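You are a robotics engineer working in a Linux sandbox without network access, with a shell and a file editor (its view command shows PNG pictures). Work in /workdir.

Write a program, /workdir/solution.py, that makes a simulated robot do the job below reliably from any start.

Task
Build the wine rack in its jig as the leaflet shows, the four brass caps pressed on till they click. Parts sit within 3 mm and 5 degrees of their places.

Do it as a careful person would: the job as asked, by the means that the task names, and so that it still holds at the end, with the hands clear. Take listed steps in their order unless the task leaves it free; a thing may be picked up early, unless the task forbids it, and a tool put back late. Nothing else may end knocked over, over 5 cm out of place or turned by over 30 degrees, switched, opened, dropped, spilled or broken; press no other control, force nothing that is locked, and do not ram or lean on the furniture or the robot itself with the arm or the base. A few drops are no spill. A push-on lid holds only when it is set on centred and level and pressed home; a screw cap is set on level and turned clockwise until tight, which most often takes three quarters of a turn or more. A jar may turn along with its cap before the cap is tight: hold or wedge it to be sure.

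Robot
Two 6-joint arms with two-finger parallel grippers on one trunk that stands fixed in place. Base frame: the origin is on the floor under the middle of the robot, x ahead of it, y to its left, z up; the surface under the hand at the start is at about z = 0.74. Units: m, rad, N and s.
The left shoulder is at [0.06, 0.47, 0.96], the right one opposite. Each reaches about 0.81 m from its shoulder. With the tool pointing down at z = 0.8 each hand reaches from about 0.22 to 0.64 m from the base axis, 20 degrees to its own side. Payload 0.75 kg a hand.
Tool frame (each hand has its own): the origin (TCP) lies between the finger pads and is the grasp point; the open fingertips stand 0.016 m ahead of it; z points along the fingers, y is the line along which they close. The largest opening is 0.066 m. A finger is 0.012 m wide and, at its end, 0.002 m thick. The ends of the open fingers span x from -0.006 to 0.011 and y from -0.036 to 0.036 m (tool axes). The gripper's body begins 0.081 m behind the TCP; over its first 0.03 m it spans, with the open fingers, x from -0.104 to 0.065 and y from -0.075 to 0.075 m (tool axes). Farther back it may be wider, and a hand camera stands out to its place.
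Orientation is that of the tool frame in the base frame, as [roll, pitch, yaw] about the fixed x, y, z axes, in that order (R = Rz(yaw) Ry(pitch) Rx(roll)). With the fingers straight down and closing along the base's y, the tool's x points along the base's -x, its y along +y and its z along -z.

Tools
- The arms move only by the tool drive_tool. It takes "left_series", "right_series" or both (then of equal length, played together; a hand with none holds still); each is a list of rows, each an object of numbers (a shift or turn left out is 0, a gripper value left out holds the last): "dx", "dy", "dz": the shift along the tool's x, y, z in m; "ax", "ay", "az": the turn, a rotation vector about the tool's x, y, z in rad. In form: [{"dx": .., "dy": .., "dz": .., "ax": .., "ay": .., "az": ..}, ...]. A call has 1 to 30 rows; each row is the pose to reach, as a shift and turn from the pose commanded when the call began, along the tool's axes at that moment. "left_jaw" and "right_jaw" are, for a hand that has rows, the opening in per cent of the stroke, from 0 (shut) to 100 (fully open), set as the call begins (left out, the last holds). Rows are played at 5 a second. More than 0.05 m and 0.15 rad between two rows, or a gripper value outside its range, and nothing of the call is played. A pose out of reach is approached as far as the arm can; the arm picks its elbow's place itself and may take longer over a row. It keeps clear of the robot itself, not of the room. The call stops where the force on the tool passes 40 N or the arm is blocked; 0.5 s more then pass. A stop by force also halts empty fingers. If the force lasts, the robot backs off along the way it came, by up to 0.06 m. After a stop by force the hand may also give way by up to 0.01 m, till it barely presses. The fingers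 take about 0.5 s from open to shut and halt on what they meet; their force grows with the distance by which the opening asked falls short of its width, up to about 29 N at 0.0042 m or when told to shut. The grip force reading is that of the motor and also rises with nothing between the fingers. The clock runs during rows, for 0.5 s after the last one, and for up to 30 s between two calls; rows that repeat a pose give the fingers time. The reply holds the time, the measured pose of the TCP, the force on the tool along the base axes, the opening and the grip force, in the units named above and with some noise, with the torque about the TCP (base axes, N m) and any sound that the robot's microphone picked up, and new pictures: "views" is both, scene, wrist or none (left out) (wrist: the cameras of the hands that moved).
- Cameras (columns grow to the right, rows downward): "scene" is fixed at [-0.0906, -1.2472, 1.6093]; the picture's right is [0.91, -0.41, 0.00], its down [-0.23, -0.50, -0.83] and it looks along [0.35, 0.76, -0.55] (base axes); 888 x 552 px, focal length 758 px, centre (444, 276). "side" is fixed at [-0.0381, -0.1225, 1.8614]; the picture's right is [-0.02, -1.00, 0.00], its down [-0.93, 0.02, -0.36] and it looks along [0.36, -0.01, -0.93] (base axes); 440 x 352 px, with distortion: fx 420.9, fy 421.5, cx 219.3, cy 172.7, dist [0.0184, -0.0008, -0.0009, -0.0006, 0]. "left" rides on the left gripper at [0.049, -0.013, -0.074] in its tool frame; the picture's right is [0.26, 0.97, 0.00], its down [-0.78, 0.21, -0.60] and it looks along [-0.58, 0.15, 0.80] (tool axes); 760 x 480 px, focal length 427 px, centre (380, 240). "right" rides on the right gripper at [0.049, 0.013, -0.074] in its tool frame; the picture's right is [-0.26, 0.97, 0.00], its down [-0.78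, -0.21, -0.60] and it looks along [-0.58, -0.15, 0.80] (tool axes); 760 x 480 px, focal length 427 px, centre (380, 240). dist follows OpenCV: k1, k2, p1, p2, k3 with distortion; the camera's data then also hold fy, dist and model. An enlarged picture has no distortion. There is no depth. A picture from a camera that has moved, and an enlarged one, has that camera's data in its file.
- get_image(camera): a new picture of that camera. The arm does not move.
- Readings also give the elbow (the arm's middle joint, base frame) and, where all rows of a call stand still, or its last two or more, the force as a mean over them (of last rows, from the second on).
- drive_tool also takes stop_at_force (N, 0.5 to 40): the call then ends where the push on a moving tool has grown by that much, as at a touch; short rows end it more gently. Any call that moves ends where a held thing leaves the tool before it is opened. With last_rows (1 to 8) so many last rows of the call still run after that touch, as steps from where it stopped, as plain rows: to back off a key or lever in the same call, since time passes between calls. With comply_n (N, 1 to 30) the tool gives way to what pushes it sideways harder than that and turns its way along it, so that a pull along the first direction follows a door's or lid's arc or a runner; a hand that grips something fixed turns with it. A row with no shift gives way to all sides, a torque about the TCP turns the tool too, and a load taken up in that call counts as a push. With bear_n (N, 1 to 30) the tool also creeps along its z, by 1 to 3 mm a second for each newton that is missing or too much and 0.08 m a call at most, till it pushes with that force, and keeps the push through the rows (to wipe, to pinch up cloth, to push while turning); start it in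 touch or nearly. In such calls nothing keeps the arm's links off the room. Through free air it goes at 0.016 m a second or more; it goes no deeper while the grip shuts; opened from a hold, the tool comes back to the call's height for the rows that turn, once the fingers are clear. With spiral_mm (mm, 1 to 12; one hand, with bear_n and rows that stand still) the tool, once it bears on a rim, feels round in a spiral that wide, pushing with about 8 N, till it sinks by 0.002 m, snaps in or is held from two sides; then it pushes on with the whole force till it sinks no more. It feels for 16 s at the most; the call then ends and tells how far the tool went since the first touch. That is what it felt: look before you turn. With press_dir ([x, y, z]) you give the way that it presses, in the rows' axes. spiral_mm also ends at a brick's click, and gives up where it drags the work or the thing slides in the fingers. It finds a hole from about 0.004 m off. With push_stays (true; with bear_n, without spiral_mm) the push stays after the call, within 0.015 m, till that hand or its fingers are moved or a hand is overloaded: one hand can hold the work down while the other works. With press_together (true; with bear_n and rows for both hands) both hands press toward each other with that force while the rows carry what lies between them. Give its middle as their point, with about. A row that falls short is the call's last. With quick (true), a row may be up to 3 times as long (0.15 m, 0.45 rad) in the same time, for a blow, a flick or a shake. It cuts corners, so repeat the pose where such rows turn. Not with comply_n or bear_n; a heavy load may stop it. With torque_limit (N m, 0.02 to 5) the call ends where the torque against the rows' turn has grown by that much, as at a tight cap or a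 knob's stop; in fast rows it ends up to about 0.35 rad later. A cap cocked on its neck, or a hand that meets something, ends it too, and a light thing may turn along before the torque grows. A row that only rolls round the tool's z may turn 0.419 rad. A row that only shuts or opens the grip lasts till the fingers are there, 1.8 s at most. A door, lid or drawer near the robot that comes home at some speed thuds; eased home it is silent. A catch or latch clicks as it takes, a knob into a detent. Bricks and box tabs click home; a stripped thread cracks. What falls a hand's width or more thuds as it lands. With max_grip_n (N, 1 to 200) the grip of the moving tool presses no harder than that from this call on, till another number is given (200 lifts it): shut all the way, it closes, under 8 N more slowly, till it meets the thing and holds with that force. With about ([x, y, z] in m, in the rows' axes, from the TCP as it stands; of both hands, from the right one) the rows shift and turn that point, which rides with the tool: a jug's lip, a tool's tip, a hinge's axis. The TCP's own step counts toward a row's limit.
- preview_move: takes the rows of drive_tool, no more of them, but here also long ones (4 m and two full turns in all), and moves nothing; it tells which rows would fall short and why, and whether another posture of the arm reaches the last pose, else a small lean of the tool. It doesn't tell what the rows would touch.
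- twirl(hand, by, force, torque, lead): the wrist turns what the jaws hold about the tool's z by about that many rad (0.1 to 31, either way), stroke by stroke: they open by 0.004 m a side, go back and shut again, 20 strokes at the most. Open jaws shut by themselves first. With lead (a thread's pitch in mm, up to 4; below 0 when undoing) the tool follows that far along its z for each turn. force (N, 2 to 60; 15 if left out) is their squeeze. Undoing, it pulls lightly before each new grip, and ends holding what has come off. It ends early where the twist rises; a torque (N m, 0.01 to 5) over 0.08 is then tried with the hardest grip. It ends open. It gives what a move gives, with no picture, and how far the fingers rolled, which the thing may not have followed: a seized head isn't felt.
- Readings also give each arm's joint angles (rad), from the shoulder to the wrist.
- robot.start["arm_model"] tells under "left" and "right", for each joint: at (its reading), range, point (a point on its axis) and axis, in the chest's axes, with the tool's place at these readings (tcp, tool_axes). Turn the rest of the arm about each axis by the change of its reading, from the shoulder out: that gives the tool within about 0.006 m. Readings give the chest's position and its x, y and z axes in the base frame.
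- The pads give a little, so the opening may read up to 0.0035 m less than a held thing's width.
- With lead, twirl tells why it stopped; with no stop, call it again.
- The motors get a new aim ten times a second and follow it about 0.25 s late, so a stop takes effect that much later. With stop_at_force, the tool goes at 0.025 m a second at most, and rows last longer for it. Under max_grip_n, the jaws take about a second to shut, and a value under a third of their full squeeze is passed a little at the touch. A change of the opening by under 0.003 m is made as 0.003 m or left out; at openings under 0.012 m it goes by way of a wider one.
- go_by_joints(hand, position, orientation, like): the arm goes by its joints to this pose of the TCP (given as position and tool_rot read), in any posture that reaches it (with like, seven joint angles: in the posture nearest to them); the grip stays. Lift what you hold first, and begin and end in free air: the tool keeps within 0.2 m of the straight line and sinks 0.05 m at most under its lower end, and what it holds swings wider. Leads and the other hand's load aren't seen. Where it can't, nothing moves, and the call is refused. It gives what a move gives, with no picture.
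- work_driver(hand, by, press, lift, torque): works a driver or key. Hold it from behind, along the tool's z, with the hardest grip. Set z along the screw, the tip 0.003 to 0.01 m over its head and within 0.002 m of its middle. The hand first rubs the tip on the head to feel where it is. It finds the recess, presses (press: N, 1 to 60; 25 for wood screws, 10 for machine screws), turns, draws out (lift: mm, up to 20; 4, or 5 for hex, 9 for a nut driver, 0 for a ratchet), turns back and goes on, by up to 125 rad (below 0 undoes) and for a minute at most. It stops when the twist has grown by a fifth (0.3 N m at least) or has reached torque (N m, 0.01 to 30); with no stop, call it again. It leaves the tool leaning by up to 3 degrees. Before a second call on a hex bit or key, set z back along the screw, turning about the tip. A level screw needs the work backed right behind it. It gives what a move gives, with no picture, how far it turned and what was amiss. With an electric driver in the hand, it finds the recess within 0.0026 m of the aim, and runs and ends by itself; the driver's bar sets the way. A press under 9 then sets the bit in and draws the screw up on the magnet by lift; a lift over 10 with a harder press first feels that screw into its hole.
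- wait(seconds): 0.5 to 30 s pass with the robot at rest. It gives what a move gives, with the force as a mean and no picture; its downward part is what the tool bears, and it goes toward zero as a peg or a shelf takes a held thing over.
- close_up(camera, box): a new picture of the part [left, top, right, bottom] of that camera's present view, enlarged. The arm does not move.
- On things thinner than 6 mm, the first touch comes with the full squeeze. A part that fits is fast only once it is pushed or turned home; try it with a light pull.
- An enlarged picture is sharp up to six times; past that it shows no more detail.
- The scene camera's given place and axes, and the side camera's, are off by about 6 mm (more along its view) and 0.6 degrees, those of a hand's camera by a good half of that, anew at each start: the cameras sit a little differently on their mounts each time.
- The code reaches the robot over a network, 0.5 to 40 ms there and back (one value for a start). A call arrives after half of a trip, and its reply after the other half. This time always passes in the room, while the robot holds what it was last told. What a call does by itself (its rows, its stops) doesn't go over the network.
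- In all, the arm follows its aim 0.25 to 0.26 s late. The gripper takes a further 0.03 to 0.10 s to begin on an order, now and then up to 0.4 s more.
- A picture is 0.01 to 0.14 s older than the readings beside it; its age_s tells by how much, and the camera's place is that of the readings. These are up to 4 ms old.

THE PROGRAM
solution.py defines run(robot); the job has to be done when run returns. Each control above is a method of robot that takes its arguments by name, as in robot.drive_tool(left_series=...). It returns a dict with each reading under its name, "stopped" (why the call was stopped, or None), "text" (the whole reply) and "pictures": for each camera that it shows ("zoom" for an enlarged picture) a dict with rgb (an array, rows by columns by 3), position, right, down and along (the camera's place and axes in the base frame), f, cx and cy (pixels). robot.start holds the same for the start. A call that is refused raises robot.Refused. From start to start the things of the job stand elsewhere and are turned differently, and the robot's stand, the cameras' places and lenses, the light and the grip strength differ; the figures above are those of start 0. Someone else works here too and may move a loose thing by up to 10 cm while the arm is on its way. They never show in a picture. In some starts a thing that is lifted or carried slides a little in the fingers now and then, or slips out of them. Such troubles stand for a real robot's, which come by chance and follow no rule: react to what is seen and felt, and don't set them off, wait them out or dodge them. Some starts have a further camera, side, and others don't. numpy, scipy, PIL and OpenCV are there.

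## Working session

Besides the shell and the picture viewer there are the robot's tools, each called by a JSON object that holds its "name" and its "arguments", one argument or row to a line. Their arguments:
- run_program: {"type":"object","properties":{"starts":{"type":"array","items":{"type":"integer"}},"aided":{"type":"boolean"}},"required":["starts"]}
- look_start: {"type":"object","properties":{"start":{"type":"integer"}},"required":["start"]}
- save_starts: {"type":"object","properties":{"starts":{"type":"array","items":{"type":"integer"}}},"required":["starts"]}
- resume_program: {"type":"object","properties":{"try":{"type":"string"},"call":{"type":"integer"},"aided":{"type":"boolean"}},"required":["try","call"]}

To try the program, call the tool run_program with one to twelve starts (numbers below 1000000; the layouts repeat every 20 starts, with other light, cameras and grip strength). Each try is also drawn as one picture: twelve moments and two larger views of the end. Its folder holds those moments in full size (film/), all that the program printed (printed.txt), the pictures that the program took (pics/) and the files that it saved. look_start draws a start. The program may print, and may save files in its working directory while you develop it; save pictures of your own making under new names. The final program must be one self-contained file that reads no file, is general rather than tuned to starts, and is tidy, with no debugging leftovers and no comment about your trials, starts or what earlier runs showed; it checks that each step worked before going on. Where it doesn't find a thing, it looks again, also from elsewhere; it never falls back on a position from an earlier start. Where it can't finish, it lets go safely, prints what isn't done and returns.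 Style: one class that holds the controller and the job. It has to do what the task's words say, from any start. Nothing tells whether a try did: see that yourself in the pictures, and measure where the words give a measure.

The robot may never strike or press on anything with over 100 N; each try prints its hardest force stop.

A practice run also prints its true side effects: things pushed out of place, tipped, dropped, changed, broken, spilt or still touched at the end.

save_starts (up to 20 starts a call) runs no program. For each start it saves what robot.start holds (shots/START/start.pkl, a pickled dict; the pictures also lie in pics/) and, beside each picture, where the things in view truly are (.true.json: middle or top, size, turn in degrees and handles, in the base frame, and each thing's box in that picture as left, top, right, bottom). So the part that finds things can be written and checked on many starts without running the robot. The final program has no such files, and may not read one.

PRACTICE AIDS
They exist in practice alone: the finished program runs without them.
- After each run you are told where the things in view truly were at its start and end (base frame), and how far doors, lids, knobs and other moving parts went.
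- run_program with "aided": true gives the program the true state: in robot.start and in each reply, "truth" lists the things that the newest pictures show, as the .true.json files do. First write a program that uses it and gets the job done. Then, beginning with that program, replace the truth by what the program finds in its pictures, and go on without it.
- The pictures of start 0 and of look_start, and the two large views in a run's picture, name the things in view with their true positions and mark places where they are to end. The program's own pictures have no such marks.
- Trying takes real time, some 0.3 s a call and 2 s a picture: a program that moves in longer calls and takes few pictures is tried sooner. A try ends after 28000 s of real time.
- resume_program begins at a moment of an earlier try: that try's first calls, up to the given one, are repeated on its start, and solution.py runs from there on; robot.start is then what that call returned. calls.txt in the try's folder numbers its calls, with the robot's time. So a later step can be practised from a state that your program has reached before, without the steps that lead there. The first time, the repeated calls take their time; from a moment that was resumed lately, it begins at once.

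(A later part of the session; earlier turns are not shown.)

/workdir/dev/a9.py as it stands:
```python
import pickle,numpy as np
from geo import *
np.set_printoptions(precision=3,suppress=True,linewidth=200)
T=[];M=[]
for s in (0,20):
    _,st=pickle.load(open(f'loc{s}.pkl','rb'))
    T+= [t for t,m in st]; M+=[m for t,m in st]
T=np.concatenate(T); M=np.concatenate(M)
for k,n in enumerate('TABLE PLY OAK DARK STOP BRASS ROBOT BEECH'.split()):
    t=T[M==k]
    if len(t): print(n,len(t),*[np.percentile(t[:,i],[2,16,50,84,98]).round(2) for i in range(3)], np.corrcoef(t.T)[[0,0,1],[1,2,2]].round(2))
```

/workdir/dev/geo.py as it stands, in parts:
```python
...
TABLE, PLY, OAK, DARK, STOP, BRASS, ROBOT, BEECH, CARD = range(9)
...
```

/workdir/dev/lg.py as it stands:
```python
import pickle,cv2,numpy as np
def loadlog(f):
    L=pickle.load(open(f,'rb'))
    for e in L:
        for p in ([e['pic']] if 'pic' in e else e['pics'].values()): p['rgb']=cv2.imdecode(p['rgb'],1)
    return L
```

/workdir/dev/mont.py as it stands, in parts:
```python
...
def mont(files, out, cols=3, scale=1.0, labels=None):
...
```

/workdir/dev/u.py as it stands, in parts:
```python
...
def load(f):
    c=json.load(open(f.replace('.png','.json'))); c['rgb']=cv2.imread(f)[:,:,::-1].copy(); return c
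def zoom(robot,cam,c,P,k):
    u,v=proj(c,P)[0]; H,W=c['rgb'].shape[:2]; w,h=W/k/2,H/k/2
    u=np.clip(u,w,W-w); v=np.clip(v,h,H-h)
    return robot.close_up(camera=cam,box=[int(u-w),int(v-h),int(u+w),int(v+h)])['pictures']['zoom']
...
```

View /workdir/dev/m1.png

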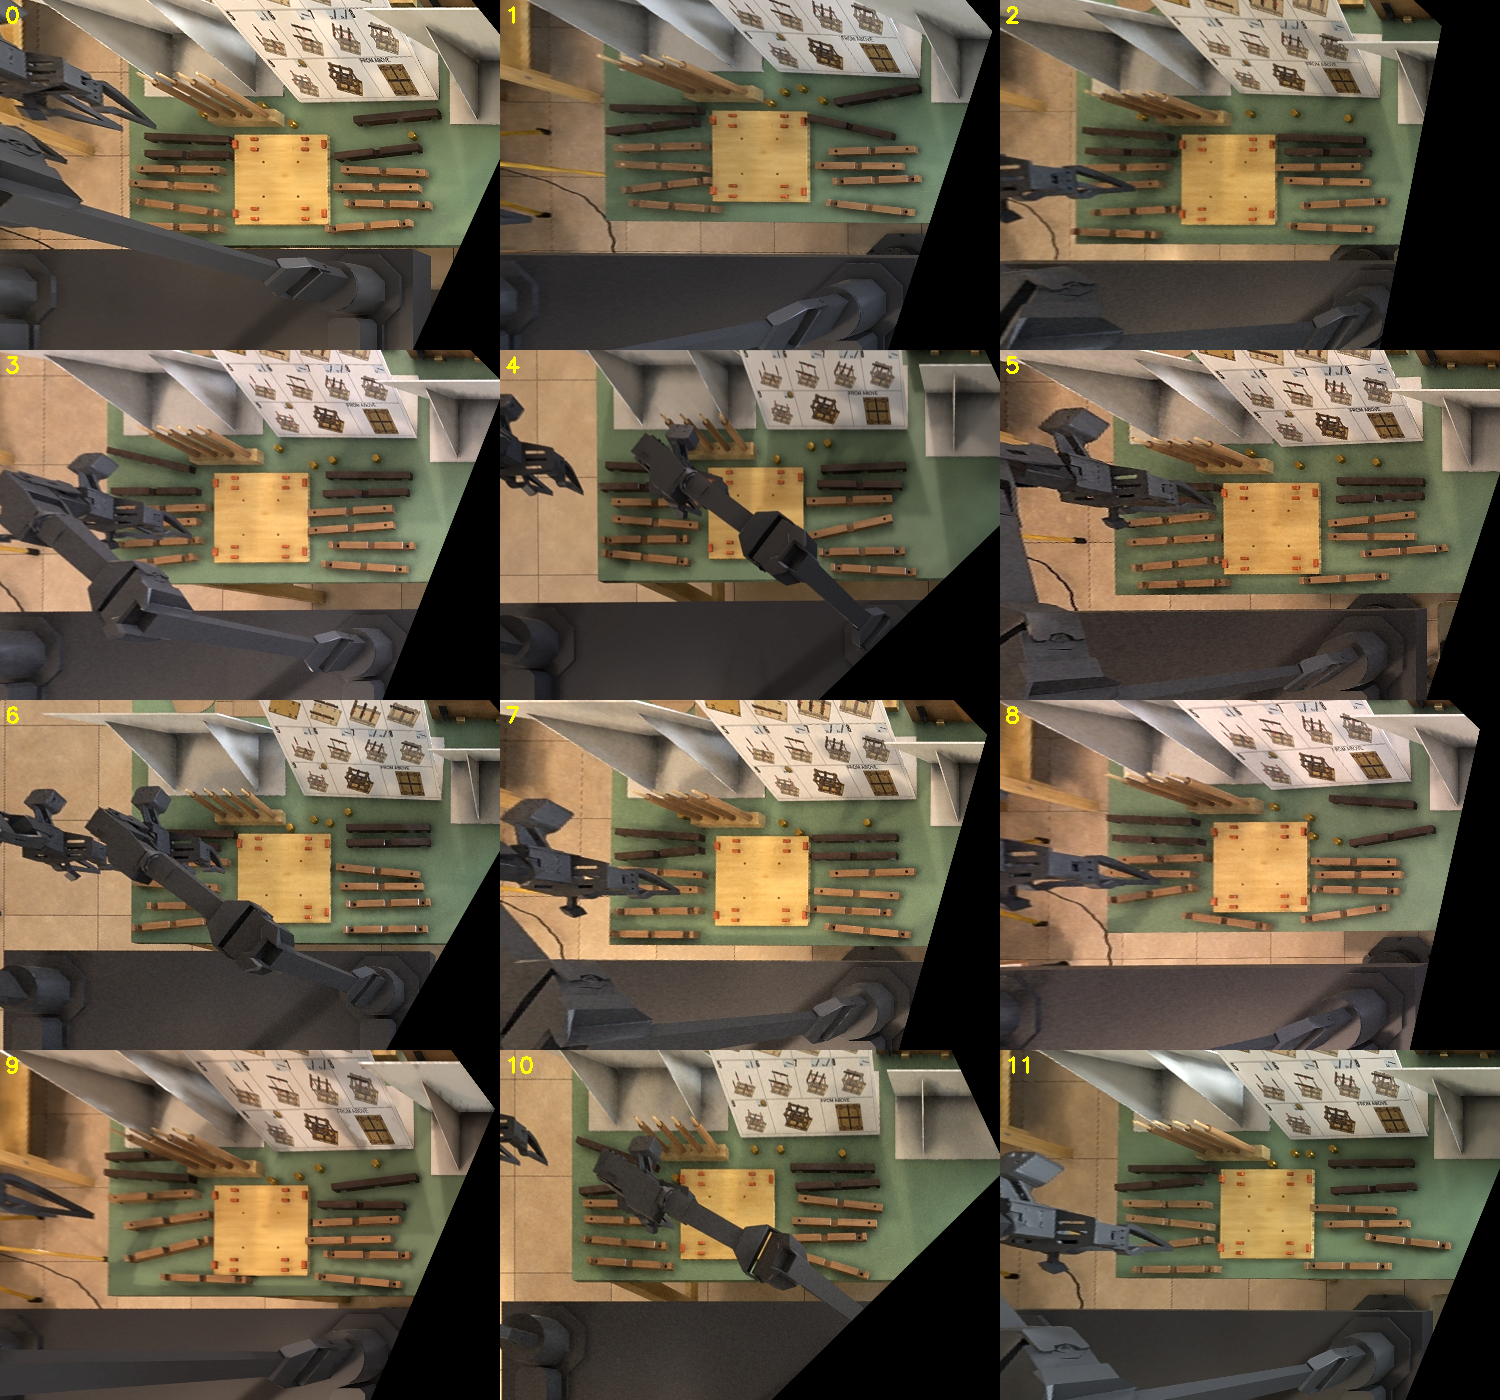

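```bash
cd /workdir/dev; cat > a12.py <<'EOF'
import pickle,numpy as np
from kin import *; from u import pose
np.set_printoptions(precision=1,suppress=True,linewidth=200)
L=pickle.load(open('../runs/005_start0/log.pkl','rb')); print(len(L),type(L[0])); print({k:(v if k!='r' else '') for k,v in L[0].items()} if isinstance(L[0],dict) else [type(x) for x in L[0]])
EOF
python a12.py; ls ../runs/005_start0 ../runs/006_start0; cat a4.py a3.py; head -c 2500 ../runs/005_start0/printed.txt
```

```text
116 <class 'tuple'>
[<class 'str'>, <class 'numpy.ndarray'>, <class 'numpy.ndarray'>, <class 'dict'>]
../runs/005_start0:
calls.txt
film
film.png
log.pkl
pics
printed.txt
solution.py

../runs/006_start0:
calls.txt
film
film.png
log.pkl
pics
printed.txt
solution.py
from lg import *; from geo import *; from u import pose
np.set_printoptions(precision=1,suppress=True,linewidth=160)
L=loadlog('../runs/006_start0/log.pkl')
J=[e for e in L if e['tag']=='jaw']
for h in ('right','left'):
    Ms=[inverse(pose_of(*pose(e['r'],h)))@camera_pose(e['pic']) for e in L if e['h']==h and 'pic' in e]
    M=pose_of(np.mean([m[:3,3] for m in Ms],0),Rotation.from_matrix([m[:3,:3] for m in Ms]).mean().as_matrix()); print(h,pose_step(M).round(5).tolist(),np.std([pose_step(inverse(M)@m) for m in Ms],0)*1000)
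    if h=='right': MR=M
v=make_view(J[0]['pic'],frame(MR))
def at(px,y):
    r=rays(v,np.array(px,float)/.85); o=MR[:3,3]; return (o+r*((y-o[1])/r[:,1])[:,None])*1000
print(at([[197,144],[212,173],[166,408],[181,200],[0,340]],-.033)); print(at([[441,82],[442,118],[600,408],[472,134]],.033))
print('w20',at([[1568-1292,124],[1580-1292,155],[1562-1292,408],[1490-1292,210],[1450-1292,238],[1380-1292,240],[1340-1292,275],[1329-1292,330],[1355-1292,408]],-.01))
def tri(a,b,dy):
    r=rays(v,np.array([a,b],float)/.85); o=MR[:3,3]; t=np.linalg.lstsq(np.c_[r[0],-r[1]],[0,dy,0],rcond=None)[0]; return (o+r[0]*t[0])*1000
print('knuckle top inner (w0 frame)',tri([303,603-408],[1718-1292,170],-.01), 'outer',tri([513,548-408],[1938-1292,112],-.01))
from a2 import *
from dims import *
from u import back
B,side,scene=pickle.load(open('s0.pkl','rb'))
P='/workdir/runs/004_start0/pics/'; Q='/workdir/runs/002_start0/pics/'
V=[make_view(load(P+f'{i:03d}_zoom.png'),side) for i in range(5,12)]
U=[make_view(load(Q+f'{i:03d}_zoom.png'),scene) for i in (6,7)]+[make_view(load(P+f'{i:03d}_zoom.png'),scene) for i in range(12,17)]
r=rays(U[6],np.array([[1397-888,922-552.]]))[0]; o=scene.pose[:3,3]; B[-1].pose[:2,3]=(o+r*(.756-o[2])/r[2])[:2]
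B[0].cov=np.diag(np.array([.003,.003,.002,1e-6,1e-6,1e-3])**2); B[1].cov=np.diag(np.array([.003,.003,1e-6,1e-6,1e-6,1e-3])**2)
for b in B[14:18]: b.cov=np.diag(np.array([.0003,.0003,.002,1e-6,1e-6,1e-6])**2)
d=dict(D); keys=[k for k in d if k not in('L','tb','H')]
fitdims(V+U,B,[side,scene]+B,d,keys,(10,8,6,4,3,3))
for b in B[:2]+B[14:]: print(b.kind,pose_step(b.pose))
pickle.dump((B,side,scene,d),open('s1.pkl','wb'))
mont([draw(U[0],B,B,3)[750:1300,1700:2600],draw(U[3],B,B,3)[200:750,900:1800],draw(U[4],B,B,3)[850:1400,900:1800],draw(U[6],B,B,3)[950:1500,900:1800]],'m1.png',2)
go right [ 0.5 -0.2  0.9] err [-0.8  0.2 -1.1] [-0.2  0.4 -0. ] t 2.3 [3.3, 1.9, 6.3] [0.497, 0.442, 0.0, 1.635, 0.325, 0.951, -1.248]
go cmd [0. 0. 0.] got [-0.8  0.2 -1.1] qc-q [-1.1 -3.5  2.4  1.1 -5.2 -3.5] q [ 1.1  3.5 -2.4 -1.1  5.2  3.5] F [3.3, 1.9, 6.3] 2.3
wait cmd [0. 0. 0.] got [-0.1  0.3 -2. ] qc-q [-0.9 -6.1  3.3  1.3 -2.2 -4.9] q [ 0.9  6.1 -3.3 -1.3  2.2  4.9] F [5.9, 3.0, 5.1] 3.9
wait cmd [0. 0. 0.] got [-1.1 -0.3 -3.4] qc-q [-1.3 -6.  -1.7  2.   0.7 -3.5] q [ 1.3  6.   1.7 -2.  -0.7  3.5] F [4.3, 2.3, 4.8] 5.4
wait cmd [0. 0. 0.] got [-1.4 -0.4 -3.8] qc-q [-1.1 -6.5 -2.5  1.1  0.5 -4.4] q [ 1.1  6.5  2.5 -1.1 -0.5  4.4] F [3.3, 0.7, 4.2] 6.9
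s cmd [0. 0. 5.] got [-2.  -1.3 -4.1] qc-q [ -0.7 -14.6  -8.1   1.3   8.7   1.4] q [ 0.7  6.7  2.4 -4.4  4.2  4. ] F [3.2, 1.3, -0.7] 7.6
s cmd [ 0.  0. 10.] got [-4.8 -2.7 -4.3] qc-q [ -0.7 -22.6 -12.8   1.8   4.2   0.3] q [ 0.7  7.   1.1 -7.9 21.7 10.3] F [-5.6, -3.1, -4.5] 8.3
s cmd [ 0.  0. 15.] got [-6.6 -3.4 -4.4] qc-q [ -1.4 -28.8 -21.    0.8  10.6   1.9] q [ 1.4  5.7  3.  -9.8 28.3 13.9] F [-3.5, -1.9, -5.9] 9.1
s cmd [ 0.  0. 20.] got [-7.2 -3.7 -3.2] qc-q [ -0.7 -37.3 -20.5  -1.    8.9   4.6] q [  0.7   6.9  -3.9 -10.9  43.2  16.4] F [-3.3, -1.9, -9.0] 9.8
s cmd [ 0.  0. 15.] got [-5.5 -3.3 -2.1] qc-q [ -0.8 -29.3 -11.    4.3  -0.8  -2.9] q [  0.8   6.1  -6.9 -13.3  39.7  18.7] F [4.7, 2.1, -3.1] 10.5
s cmd [ 0.  0. 10.] got [-3.3 -2.2 -1.8] qc-q [ -0.8 -21.5  -5.    4.9  -1.4  -3.8] q [  0.8   5.9  -6.7 -11.   27.2  14.4] F [6.1, 3.4, -0.3] 11.2
s cmd [0. 0. 5.] got [-1.5 -1.3 -1.7] qc-q [ -0.6 -14.    0.8   5.7  -4.   -3.6] q [ 0.6  6.1 -6.5 -8.7 16.9  8.9] F [8.5, 4.9, 2.7] 11.9
s cmd [0. 0. 0.] got [-0.5 -0.5 -2.5] qc-q [-1.1 -5.9  2.   5.4 -3.2 -4.3] q [ 1.1  5.9 -2.  -5.4  3.2  4.3] F [5.5, 3.6, 5.5] 12.7
s cmd [ 0.  0. -5.] got [-0.6 -0.6 -6.2] qc-q [-1.  -1.2 -1.4  4.8 -0.2 -3.4] q [  1.    9.3   6.8  -1.6 -12.5  -2. ] F [4.4, 1.8, 5.9] 13.4
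s cmd [  0.   0. -10.] got [ -0.2  -0.3 -10.6] qc-q [-1.6 -0.7 -0.   6.2  0.  -5.3] q [  1.6  17.   10.6   0.3 -25.5  -5.6] F [3.6, 1.7, 5.2] 14.1
s cmd [  0.   0. -15.] got [  0.4  -0.2 -16.1] qc-q [-0.7 -4.1  4.   5.5 -2.6 -4.3] q [  0.7  29.   11.4   4.3 -35.4 -12.1] F [3.8, 1.3, 6.4] 14.8
s cmd [  0.   0. -20.] got [  0.5  -0.3 -20.6] qc-q [-1.  -2.1  2.5  6.7 -0.5 -7.4] q [  1.   35.6  17.5   6.6 -50.  -14.6] F [3.3, 0.4, 6.1] 15.6
s cmd [  0.   0. -15.] got [ -0.2  -0.5 -21.3] qc-q [ -1.2 -12.3  -1.8   3.9   8.7  -2.1] q [  1.2  37.1  17.2
```

```bash
cd /workdir/runs/005_start0; cat solution.py | head -40; tail -n +18 printed.txt | sed -e 's/got.*qc-q/e/' -e 's/F \[.*\] //' -e 's/  */ /g' | cut -c1-125 | head -75
```

```text
import sys; sys.path.insert(0,'/workdir/dev')
from u import *
from kin import *
np.set_printoptions(precision=1,suppress=True,linewidth=200)
def run(robot):
    log=[]
    for h,p0,R0 in [('right',[0.45,-0.2,0.87],down(np.pi/2,(0.3,0,0))),('left',[0.40,0.2,0.87],down(0))]:
        p0=np.array(p0)
        r=go(robot,h,p0,R0); cur=p0.copy()
        def rep(r,tag):
            P,Q=pose(r,h); q=ik(h,P,Q,qread(r,h)); qc=ik(h,cur,R0,q)
            print(tag,'cmd',(cur-p0)*1000,'got',(P-p0)*1000,'qc-q',(qc-q)*1000,'q',(q-q00)*1000,'F',r[h+'_contact_force'],r['time']); log.append((h,cur.copy(),R0,r))
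        q00=ik(h,p0,R0,qread(r,h))
        rep(r,'go')
        for k in range(3): rep(robot.wait(seconds=1),'wait')
        for ax in (2,0,1):
            for st in [5]*4+[-5]*8+[5]*4:
                d=np.zeros(3); d[ax]=st/1000; cur=cur+d; t=R0.T@d
                r=robot.drive_tool(**{h+'_series':[dict(dx=t[0],dy=t[1],dz=t[2])]}); rep(r,'s')
            rep(robot.wait(seconds=2),'wait')
            r=robot.drive_tool(**{h+'_series':[dict(dx=0)]}); rep(r,'zero')
        go(robot,h,[0.3,np.sign(p0[1])*0.4,0.95],down())
    pickle.dump(log,open('log.pkl','wb'))
s cmd [ 0. 0. -15.] e [ -1.2 -12.3 -1.8 3.9 8.7 -2.1] q [ 1.2 37.1 17.2 6. -46.7 -14.3] 16.3
s cmd [ 0. 0. -10.] e [ -1.5 -20.5 -8.7 1. 9.1 0.4] q [ 1.5 36.9 19.2 5.4 -34.6 -11.2] 17.0
s cmd [ 0. 0. -5.] e [ -1.4 -29.2 -11.8 2.2 7.5 -0.2] q [ 1.4 37.3 17.2 1. -20.2 -5.2] 17.7
s cmd [0. 0. 0.] e [ -1.9 -36.8 -18.4 1. 10.5 1.7] q [ 1.9 36.8 18.4 -1. -10.5 -1.7] 18.4
wait cmd [0. 0. 0.] e [ -1.5 -35.9 -15.7 -0.1 8.6 1.9] q [ 1.5 35.9 15.7 0.1 -8.6 -1.9] 20.9
zero cmd [0. 0. 0.] e [ -1.5 -35.7 -14.8 0.1 7.6 1.3] q [ 1.5 35.7 14.8 -0.1 -7.6 -1.3] 21.7
s cmd [5. 0. 0.] e [ -5.5 -22.8 -22. 2.2 6.5 -2.2] q [ 0.2 35.5 0.4 -3.6 3.3 0.2] 22.4
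s cmd [10. 0. 0.] e [ -3.4 -9.8 -18. 1. 6. -3.6] q [ -7.1 35.4 -25.5 -3.8 13.9 -0.1] 23.1
s cmd [15. 0. 0.] e [ -2.3 1.9 -20.3 -0.4 4.1 -4.1] q [-13.3 36.7 -45.5 -3.9 26.1 -1.3] 23.8
s cmd [20. 0. 0.] e [ -3.4 -1. -15.9 1. 5.3 -4.4] q [-17.2 52.9 -72.6 -6.8 35.3 -2.4] 24.6
s cmd [15. 0. 0.] e [ 1.2 -15.1 5. 4.1 -3.5 -5.4] q [-16.9 53.8 -70.9 -8.4 33.7 0. ] 25.3
s cmd [10. 0. 0.] e [ 1.7 -28.9 4.1 4.3 -3.3 -1.4] q [-12.3 54.5 -47.6 -7.2 23.2 -2.3] 26.0
s cmd [5. 0. 0.] e [ -0. -40.4 3.3 6.3 -2. -1.3] q [ -5.3 53.1 -24.9 -7.7 11.8 -0.6] 26.7
s cmd [0. 0. 0.] e [ -0.8 -44.1 5.1 6.4 -1.5 -0.8] q [ 0.8 44.1 -5.1 -6.4 1.5 0.8] 27.4
s cmd [-5. 0. 0.] e [ 0.1 -42.6 2.1 5.7 -0.6 1.7] q [ 5.3 30. 19.2 -4.3 -9.1 0.4] 28.2
s cmd [-10. 0. 0.] e [ 0.5 -40.2 1.3 6.2 -1.3 1.4] q [ 10.4 15.1 40.9 -3.4 -18. 3. ] 28.9
s cmd [-15. 0. 0.] e [ 0.4 -39.7 0.4 5.1 -2.8 1.9] q [ 16.2 2.2 62.4 -0.9 -25.8 4.9] 29.6
s cmd [-20. 0. 0.] e [ -0.5 -38.8 0.2 5.9 -1.4 0.3] q [ 22.9 -10.9 83. -0.4 -36.5 9.1] 30.3
s cmd [-15. 0. 0.] e [ -4.3 -25.7 -22.1 5.6 9.1 -4.6] q [ 20.9 -11.7 84.9 -1.4 -37.8 11.4] 31.1
s cmd [-10. 0. 0.] e [ -3.4 -13.2 -22. 0.4 8.2 -1.6] q [ 14.4 -11.9 64.2 2.4 -27.4 5.9] 31.8
s cmd [-5. 0. 0.] e [ -5.6 -1.2 -15.1 1.9 4.3 -5.5] q [ 11.1 -11.4 36.3 -0.5 -14.1 7.6] 32.5
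s cmd [0. 0. 0.] e [ -5.4 -0.8 -20. 1.1 9.1 -5.5] q [ 5.4 0.8 20. -1.1 -9.1 5.5] 33.2
wait cmd [0. 0. 0.] e [ -3.5 -2.8 -15.2 0.4 6.3 -4. ] q [ 3.5 2.8 15.2 -0.4 -6.3 4. ] 35.8
zero cmd [0. 0. 0.] e [ -3.7 -2.8 -14.9 0.9 6.9 -4.6] q [ 3.7 2.8 14.9 -0.9 -6.9 4.6] 36.5
s cmd [0. 5. 0.] e [ 0.4 -2.8 -17.8 1.8 7.3 1.5] q [ 9.5 9.7 6.1 -4.1 -5.6 10.5] 37.2
s cmd [ 0. 10. 0.] e [ 2.3 -2.6 -14.2 0. 3.9 3.4] q [17.4 16.7 -9.6 -4.6 -0.1 20.6] 37.9
s cmd [ 0. 15. 0.] e [ 2.6 -4.6 -13.9 -0.2 3.2 4.2] q [ 26.7 25.9 -22.2 -6.7 2.7 31.6] 38.6
s cmd [ 0. 20. 0.] e [ 1.9 -4.2 -10.3 1.5 1.4 1.6] q [ 36.9 32.9 -38.4 -10.7 6.8 46.1] 39.4
s cmd [ 0. 15. 0.] e [ -2.6 -11. 0.9 3.7 -0.2 -3.3] q [ 31.9 32.3 -36.9 -10.6 6. 39.1] 40.1
s cmd [ 0. 10. 0.] e [ -2.8 -19.1 6.7 5.7 -4.4 -6. ] q [ 22.4 33.1 -30.4 -10.2 8.1 29.9] 40.8
s cmd [0. 5. 0.] e [ -2.2 -26.1 7.1 4.7 -3.6 -3.1] q [ 12. 33.1 -18.9 -6.9 5.4 15.1] 41.5
s cmd [0. 0. 0.] e [ -3.1 -31.9 5.5 6.6 -3.9 -5.2] q [ 3.1 31.9 -5.5 -6.6 3.9 5.2] 42.3
s cmd [ 0. -5. 0.] e [ -3.8 -38.6 1.8 4.6 0. -6. ] q [-6.2 31.8 9.6 -2.4 -1.6 -6. ] 43.0
s cmd [ 0. -10. 0.] e [ -4.5 -42.7 3.2 5.7 -0.5 -6.6] q [-15.6 29.3 19.4 -1.4 -2.5 -17.5] 43.7
s cmd [ 0. -15. 0.] e [ -5.1 -41.5 -0.6 5.7 2.1 -6.5] q [-25.1 21.6 34. 0.8 -6.5 -29.7] 44.4
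s cmd [ 0. -20. 0.] e [ -3.2 -41.4 -0.6 6.1 1.8 -4.8] q [-37.3 15.2 44.7 2.4 -7.2 -43.6] 45.1
s cmd [ 0. -15. 0.] e [ 4.5 -34.8 -11.1 2.4 1.6 5.8] q [-34.8 15. 44.6 4.1 -5.9 -42. ] 45.9
s cmd [ 0. -10. 0.] e [ 3. -28.5 -17.6 0.8 2.6 4.4] q [-23.1 15.1 40.1 3.6 -5.6 -28.5] 46.6
s cmd [ 0. -5. 0.] e [ 4.1 -20.7 -19.7 0. 6.3 5.3] q [-14. 13.9 31.1 2.2 -7.9 -17.4] 47.3
s cmd [0. 0. 0.] e [ 4.7 -14.5 -16.6 0.8 4.3 5. ] q [-4.7 14.5 16.6 -0.8 -4.3 -5. ] 48.0
wait cmd [0. 0. 0.] e [ 5.6 -14.5 -14.2 -0.9 2.9 8.2] q [-5.6 14.5 14.2 0.9 -2.9 -8.2] 50.6
zero cmd [0. 0. 0.] e [ 5. -13.7 -15.2 -0.1 5.1 7.3] q [-5. 13.7 15.2 0.1 -5.1 -7.3] 51.3
go right [ 0.3 -0.4 0.9] err [ 1.1 1.6 -5.8] [-0.1 1.1 0.5] t 53.1 [14.0, 4.1, -0.1] [0.286, -0.258, 0.0, 2.246, 0.005, 1.173
go left [0.4 0.2 0.9] err [-1.6 -1. -0.5] [ 0.3 0.3 -0.1] t 54.3 [1.5, -1.4, 4.8] [0.675, 0.401, 0.0, 1.67, 0.0, 1.079, 0.674
go cmd [0. 0. 0.] e [ 4.4 -3.7 4.2 -0.7 -8.7 3.1] q [-4.4 3.7 -4.2 0.7 8.7 -3.1] 54.3
wait cmd [0. 0. 0.] e [ 3.5 -4.1 0.7 -0. -5.5 1.9] q [-3.5 4.1 -0.7 0. 5.5 -1.9] 55.8
wait cmd [0. 0. 0.] e [ 3.2 -5.5 0.7 -1.8 -5.4 2.4] q [-3.2 5.5 -0.7 1.8 5.4 -2.4] 57.3
wait cmd [0. 0. 0.] e [ 2.8 -5.5 -0.1 -1.8 -4.6 2.1] q [-2.8 5.5 0.1 1.8 4.6 -2.1] 58.8
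s cmd [0. 0. 5.] e [ 1.8 -13.4 -7. 0.1 -0. 0.1] q [-1.8 5.6 0.8 -0.1 14. -0.1] 59.5
s cmd [ 0. 0. 10.] e [ 1.8 -20.3 -10.4 -0.3 1.2 0.1] q [-1.8 5. -2.2 0.3 26.8 -0.1] 60.2
s cmd [ 0. 0. 15.] e [ 2.2 -27.2 -8.5 -0.3 -0.2 0.5] q [ -2.2 4.5 -10.8 0.3 42.2 -0.5] 61.0
s cmd [ 0. 0. 20.] e [ 2.1 -35.4 -3.1 -1. -3.1 0.5] q [ -2.1 5.5 -23.2 1. 59.3 -0.5] 61.7
s cmd [ 0. 0. 15.] e [ 2. -27. 2.9 0.1 -9. 0.1] q [ -2. 4.3 -22.2 -0.1 51. -0.1] 62.4
s cmd [ 0. 0. 10.] e [ 2.6 -19.4 4.9 -1.8 -8.5 1.7] q [ -2.6 4.1 -17.5 1.8 36.4 -1.7] 63.1
s cmd [0. 0. 5.] e [ 1.6 -12.4 2.2 0.1 -3.7 -0.1] q [-1.6 4.7 -8.4 -0.1 17.7 0.1] 63.9
s cmd [0. 0. 0.] e [ 0.7 -4.2 2.1 -0.6 -4.6 -0.6] q [-0.7 4.2 -2.1 0.6 4.6 0.6] 64.6
s cmd [ 0. 0. -5.] e [ 0.9 -5.1 5.4 -0.6 -7.1 -0.5] q [-0.9 13. 0.5 0.6 -6.8 0.5] 65.3
s cmd [ 0. 0. -10.] e [ 0.7 -8.2 7.2 -0.6 -5.8 -0.6] q [ -0.7 24.3 4.3 0.6 -21.8 0.6] 66.0
s cmd [ 0. 0. -15.] e [ 0.8 -4.8 3.8 -0.6 -5.8 -0.5] q [ -0.8 29.3 13. 0.6 -35.5 0.5] 66.8
s cmd [ 0. 0. -20.] e [ 0.9 -3.3 2.4 -0.6 -5.9 -0.4] q [ -0.9 36.3 19.4 0.6 -48.9 0.4] 67.5
s cmd [ 0. 0. -15.] e [ 1.4 -10.8 -4.9 -2.4 1.2 1. ] q [ -1.4 35.2 21.7 2.4 -42.5 -1. ] 68.2
s cmd [ 0. 0. -10.] e [ 0.7 -19.7 -9. 0. 1.9 -1.1] q [ -0.7 35.8 20.5 -0. -29.5 1.1] 68.9
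s cmd [ 0. 0. -5.] e [ 0.4 -27.9 -12.7 -0.4 4.7 -1.3] q [ -0.4 35.9 18.6 0.4 -18.5 1.3] 69.7
s cmd [0. 0. 0.] e [ 1.3 -35.6 -12.4 -1.3 4.9 -0.1] q [-1.3 35.6 12.4 1.3 -4.9 0.1] 70.4
wait cmd [0. 0. 0.] e [ 0.9 -34.4 -9.3 -1.3 0.7 -0.5] q [-0.9 34.4 9.3 1.3 -0.7 0.5] 72.9
zero cmd [0. 0. 0.] e [ 0.5 -34.1 -8.5 -0.4 0.3 -1.3] q [-0.5 34.1 8.5 0.4 -0.3 1.3] 73.6
s cmd [5. 0. 0.] e [ 3.6 -22.7 -8.6 0.9 0.1 1.3] q [ 3.5 34. -10.2 -0.9 7.3 5.8] 74.3
s cmd [10. 0. 0.] e [ 4.2 -11.1 -12.3 0.3 0.9 2.4] q [ 9.8 33.9 -25.5 -0.3 14.2 11.7] 75.2
s cmd [15. 0. 0.] e [ 6.8 -3.4 -10.5 -0.8 0.8 3.5] q [ 14.1 37.9 -46.7 0.8 22. 17.4] 75.9
s cmd [20. 0. 0.] e [ 6. -1.8 -13.9 -0.9 2.6 2.8] q [ 21.6 48. -63.1 0.9 28.2 24.8] 76.6
s cmd [15. 0. 0.] e [ -1. -14.8 1.5 -0.5 -7. -4.5] q [ 21.9 49.3 -58.7 0.5 29.8 25.4] 77.3
s cmd [10. 0. 0.] e [ -2.9 -25.7 1.5 -0.3 -6.2 -6.6] q [ 17. 48.5 -39.3 0.3 21.2 20.7] 78.0
s cmd [5. 0. 0.] e [ -3.1 -37.4 6.2 -0.6 -8.3 -6.8] q [ 10.2 48.8 -25. 0.6 15.8 13.9] 78.8
s cmd [0. 0. 0.] e [ -3.3 -44.5 3.1 -1.9 -4.5 -4.5] q [ 3.3 44.5 -3.1 1.9 4.5 4.5] 79.5
s cmd [-5. 0. 0.] e [ -2.9 -40.5 1.6 0.3 -5.7 -5.2] q [-4.3 29.3 16.9 -0.3 -1.6 -2.1] 80.2
```

```bash
cd /workdir/dev; cat >> a9.py <<'EOF'
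for k,n in enumerate('TABLE PLY OAK DARK STOP BRASS ROBOT BEECH'.split()):
    t=T[M==k][::5].astype(float); m=np.median(t,0); C=np.cov(t.T)
    for _ in range(20):
        d=np.einsum('ni,ij,nj->n',t-m,np.linalg.inv(C),t-m); w=9/(6+d); m=(w@t)/w.sum(); C=((t-m)*w[:,None]).T@(t-m)/len(t)
    s=np.sqrt(np.diag(C)); print(n,m.round(2),s.round(3),(C/np.outer(s,s))[[0,0,1],[1,2,2]].round(2))
EOF
python a9.py | tail -8; python - <<'EOF'
import sys; sys.path.insert(0,'/workdir/dev')
from u import *; from mont import mont
import glob
fs=sorted(glob.glob('/workdir/runs/004_start0/pics/*zoom.png')); print(len(fs), [f[-12:] for f in fs])
fs=sorted(glob.glob('/workdir/runs/006_start0/pics/*right.png')); 
mont([fs[1],fs[5],fs[12],fs[20]],'/workdir/dev/m1.png',2,0.8)
EOF
```

```text
TABLE [-0.09  0.    0.01] [0.219 0.024 0.038] [-0.05 -0.01 -0.38]
PLY [ 0.46  0.32 -0.22] [0.122 0.019 0.04 ] [-0.48  0.35 -0.76]
OAK [ 0.01  0.4  -0.1 ] [0.272 0.033 0.062] [-0.08  0.66 -0.5 ]
DARK [-0.64  0.29  0.1 ] [0.324 0.063 0.09 ] [-0.03  0.75 -0.13]
STOP [-0.11  0.76 -0.33] [0.261 0.052 0.135] [-0.47  0.66 -0.83]
BRASS [-0.29  0.33 -0.63] [0.37  0.051 0.151] [ 0.25  0.78 -0.1 ]
ROBOT [-0.66  0.15  0.21] [0.328 0.06  0.093] [-0.4   0.35 -0.76]
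BEECH [ 0.28  0.35 -0.13] [0.159 0.033 0.047] [-0.77  0.62 -0.89]
20 ['005_zoom.png', '006_zoom.png', '007_zoom.png', '008_zoom.png', '009_zoom.png', '010_zoom.png', '011_zoom.png', '012_zoom.png', '013_zoom.png', '014_zoom.png', '015_zoom.png', '016_zoom.png', '019_zoom.png', '020_zoom.png', '021_zoom.png', '024_zoom.png', '028_zoom.png', '029_zoom.png', '032_zoom.png', '033_zoom.png']
```

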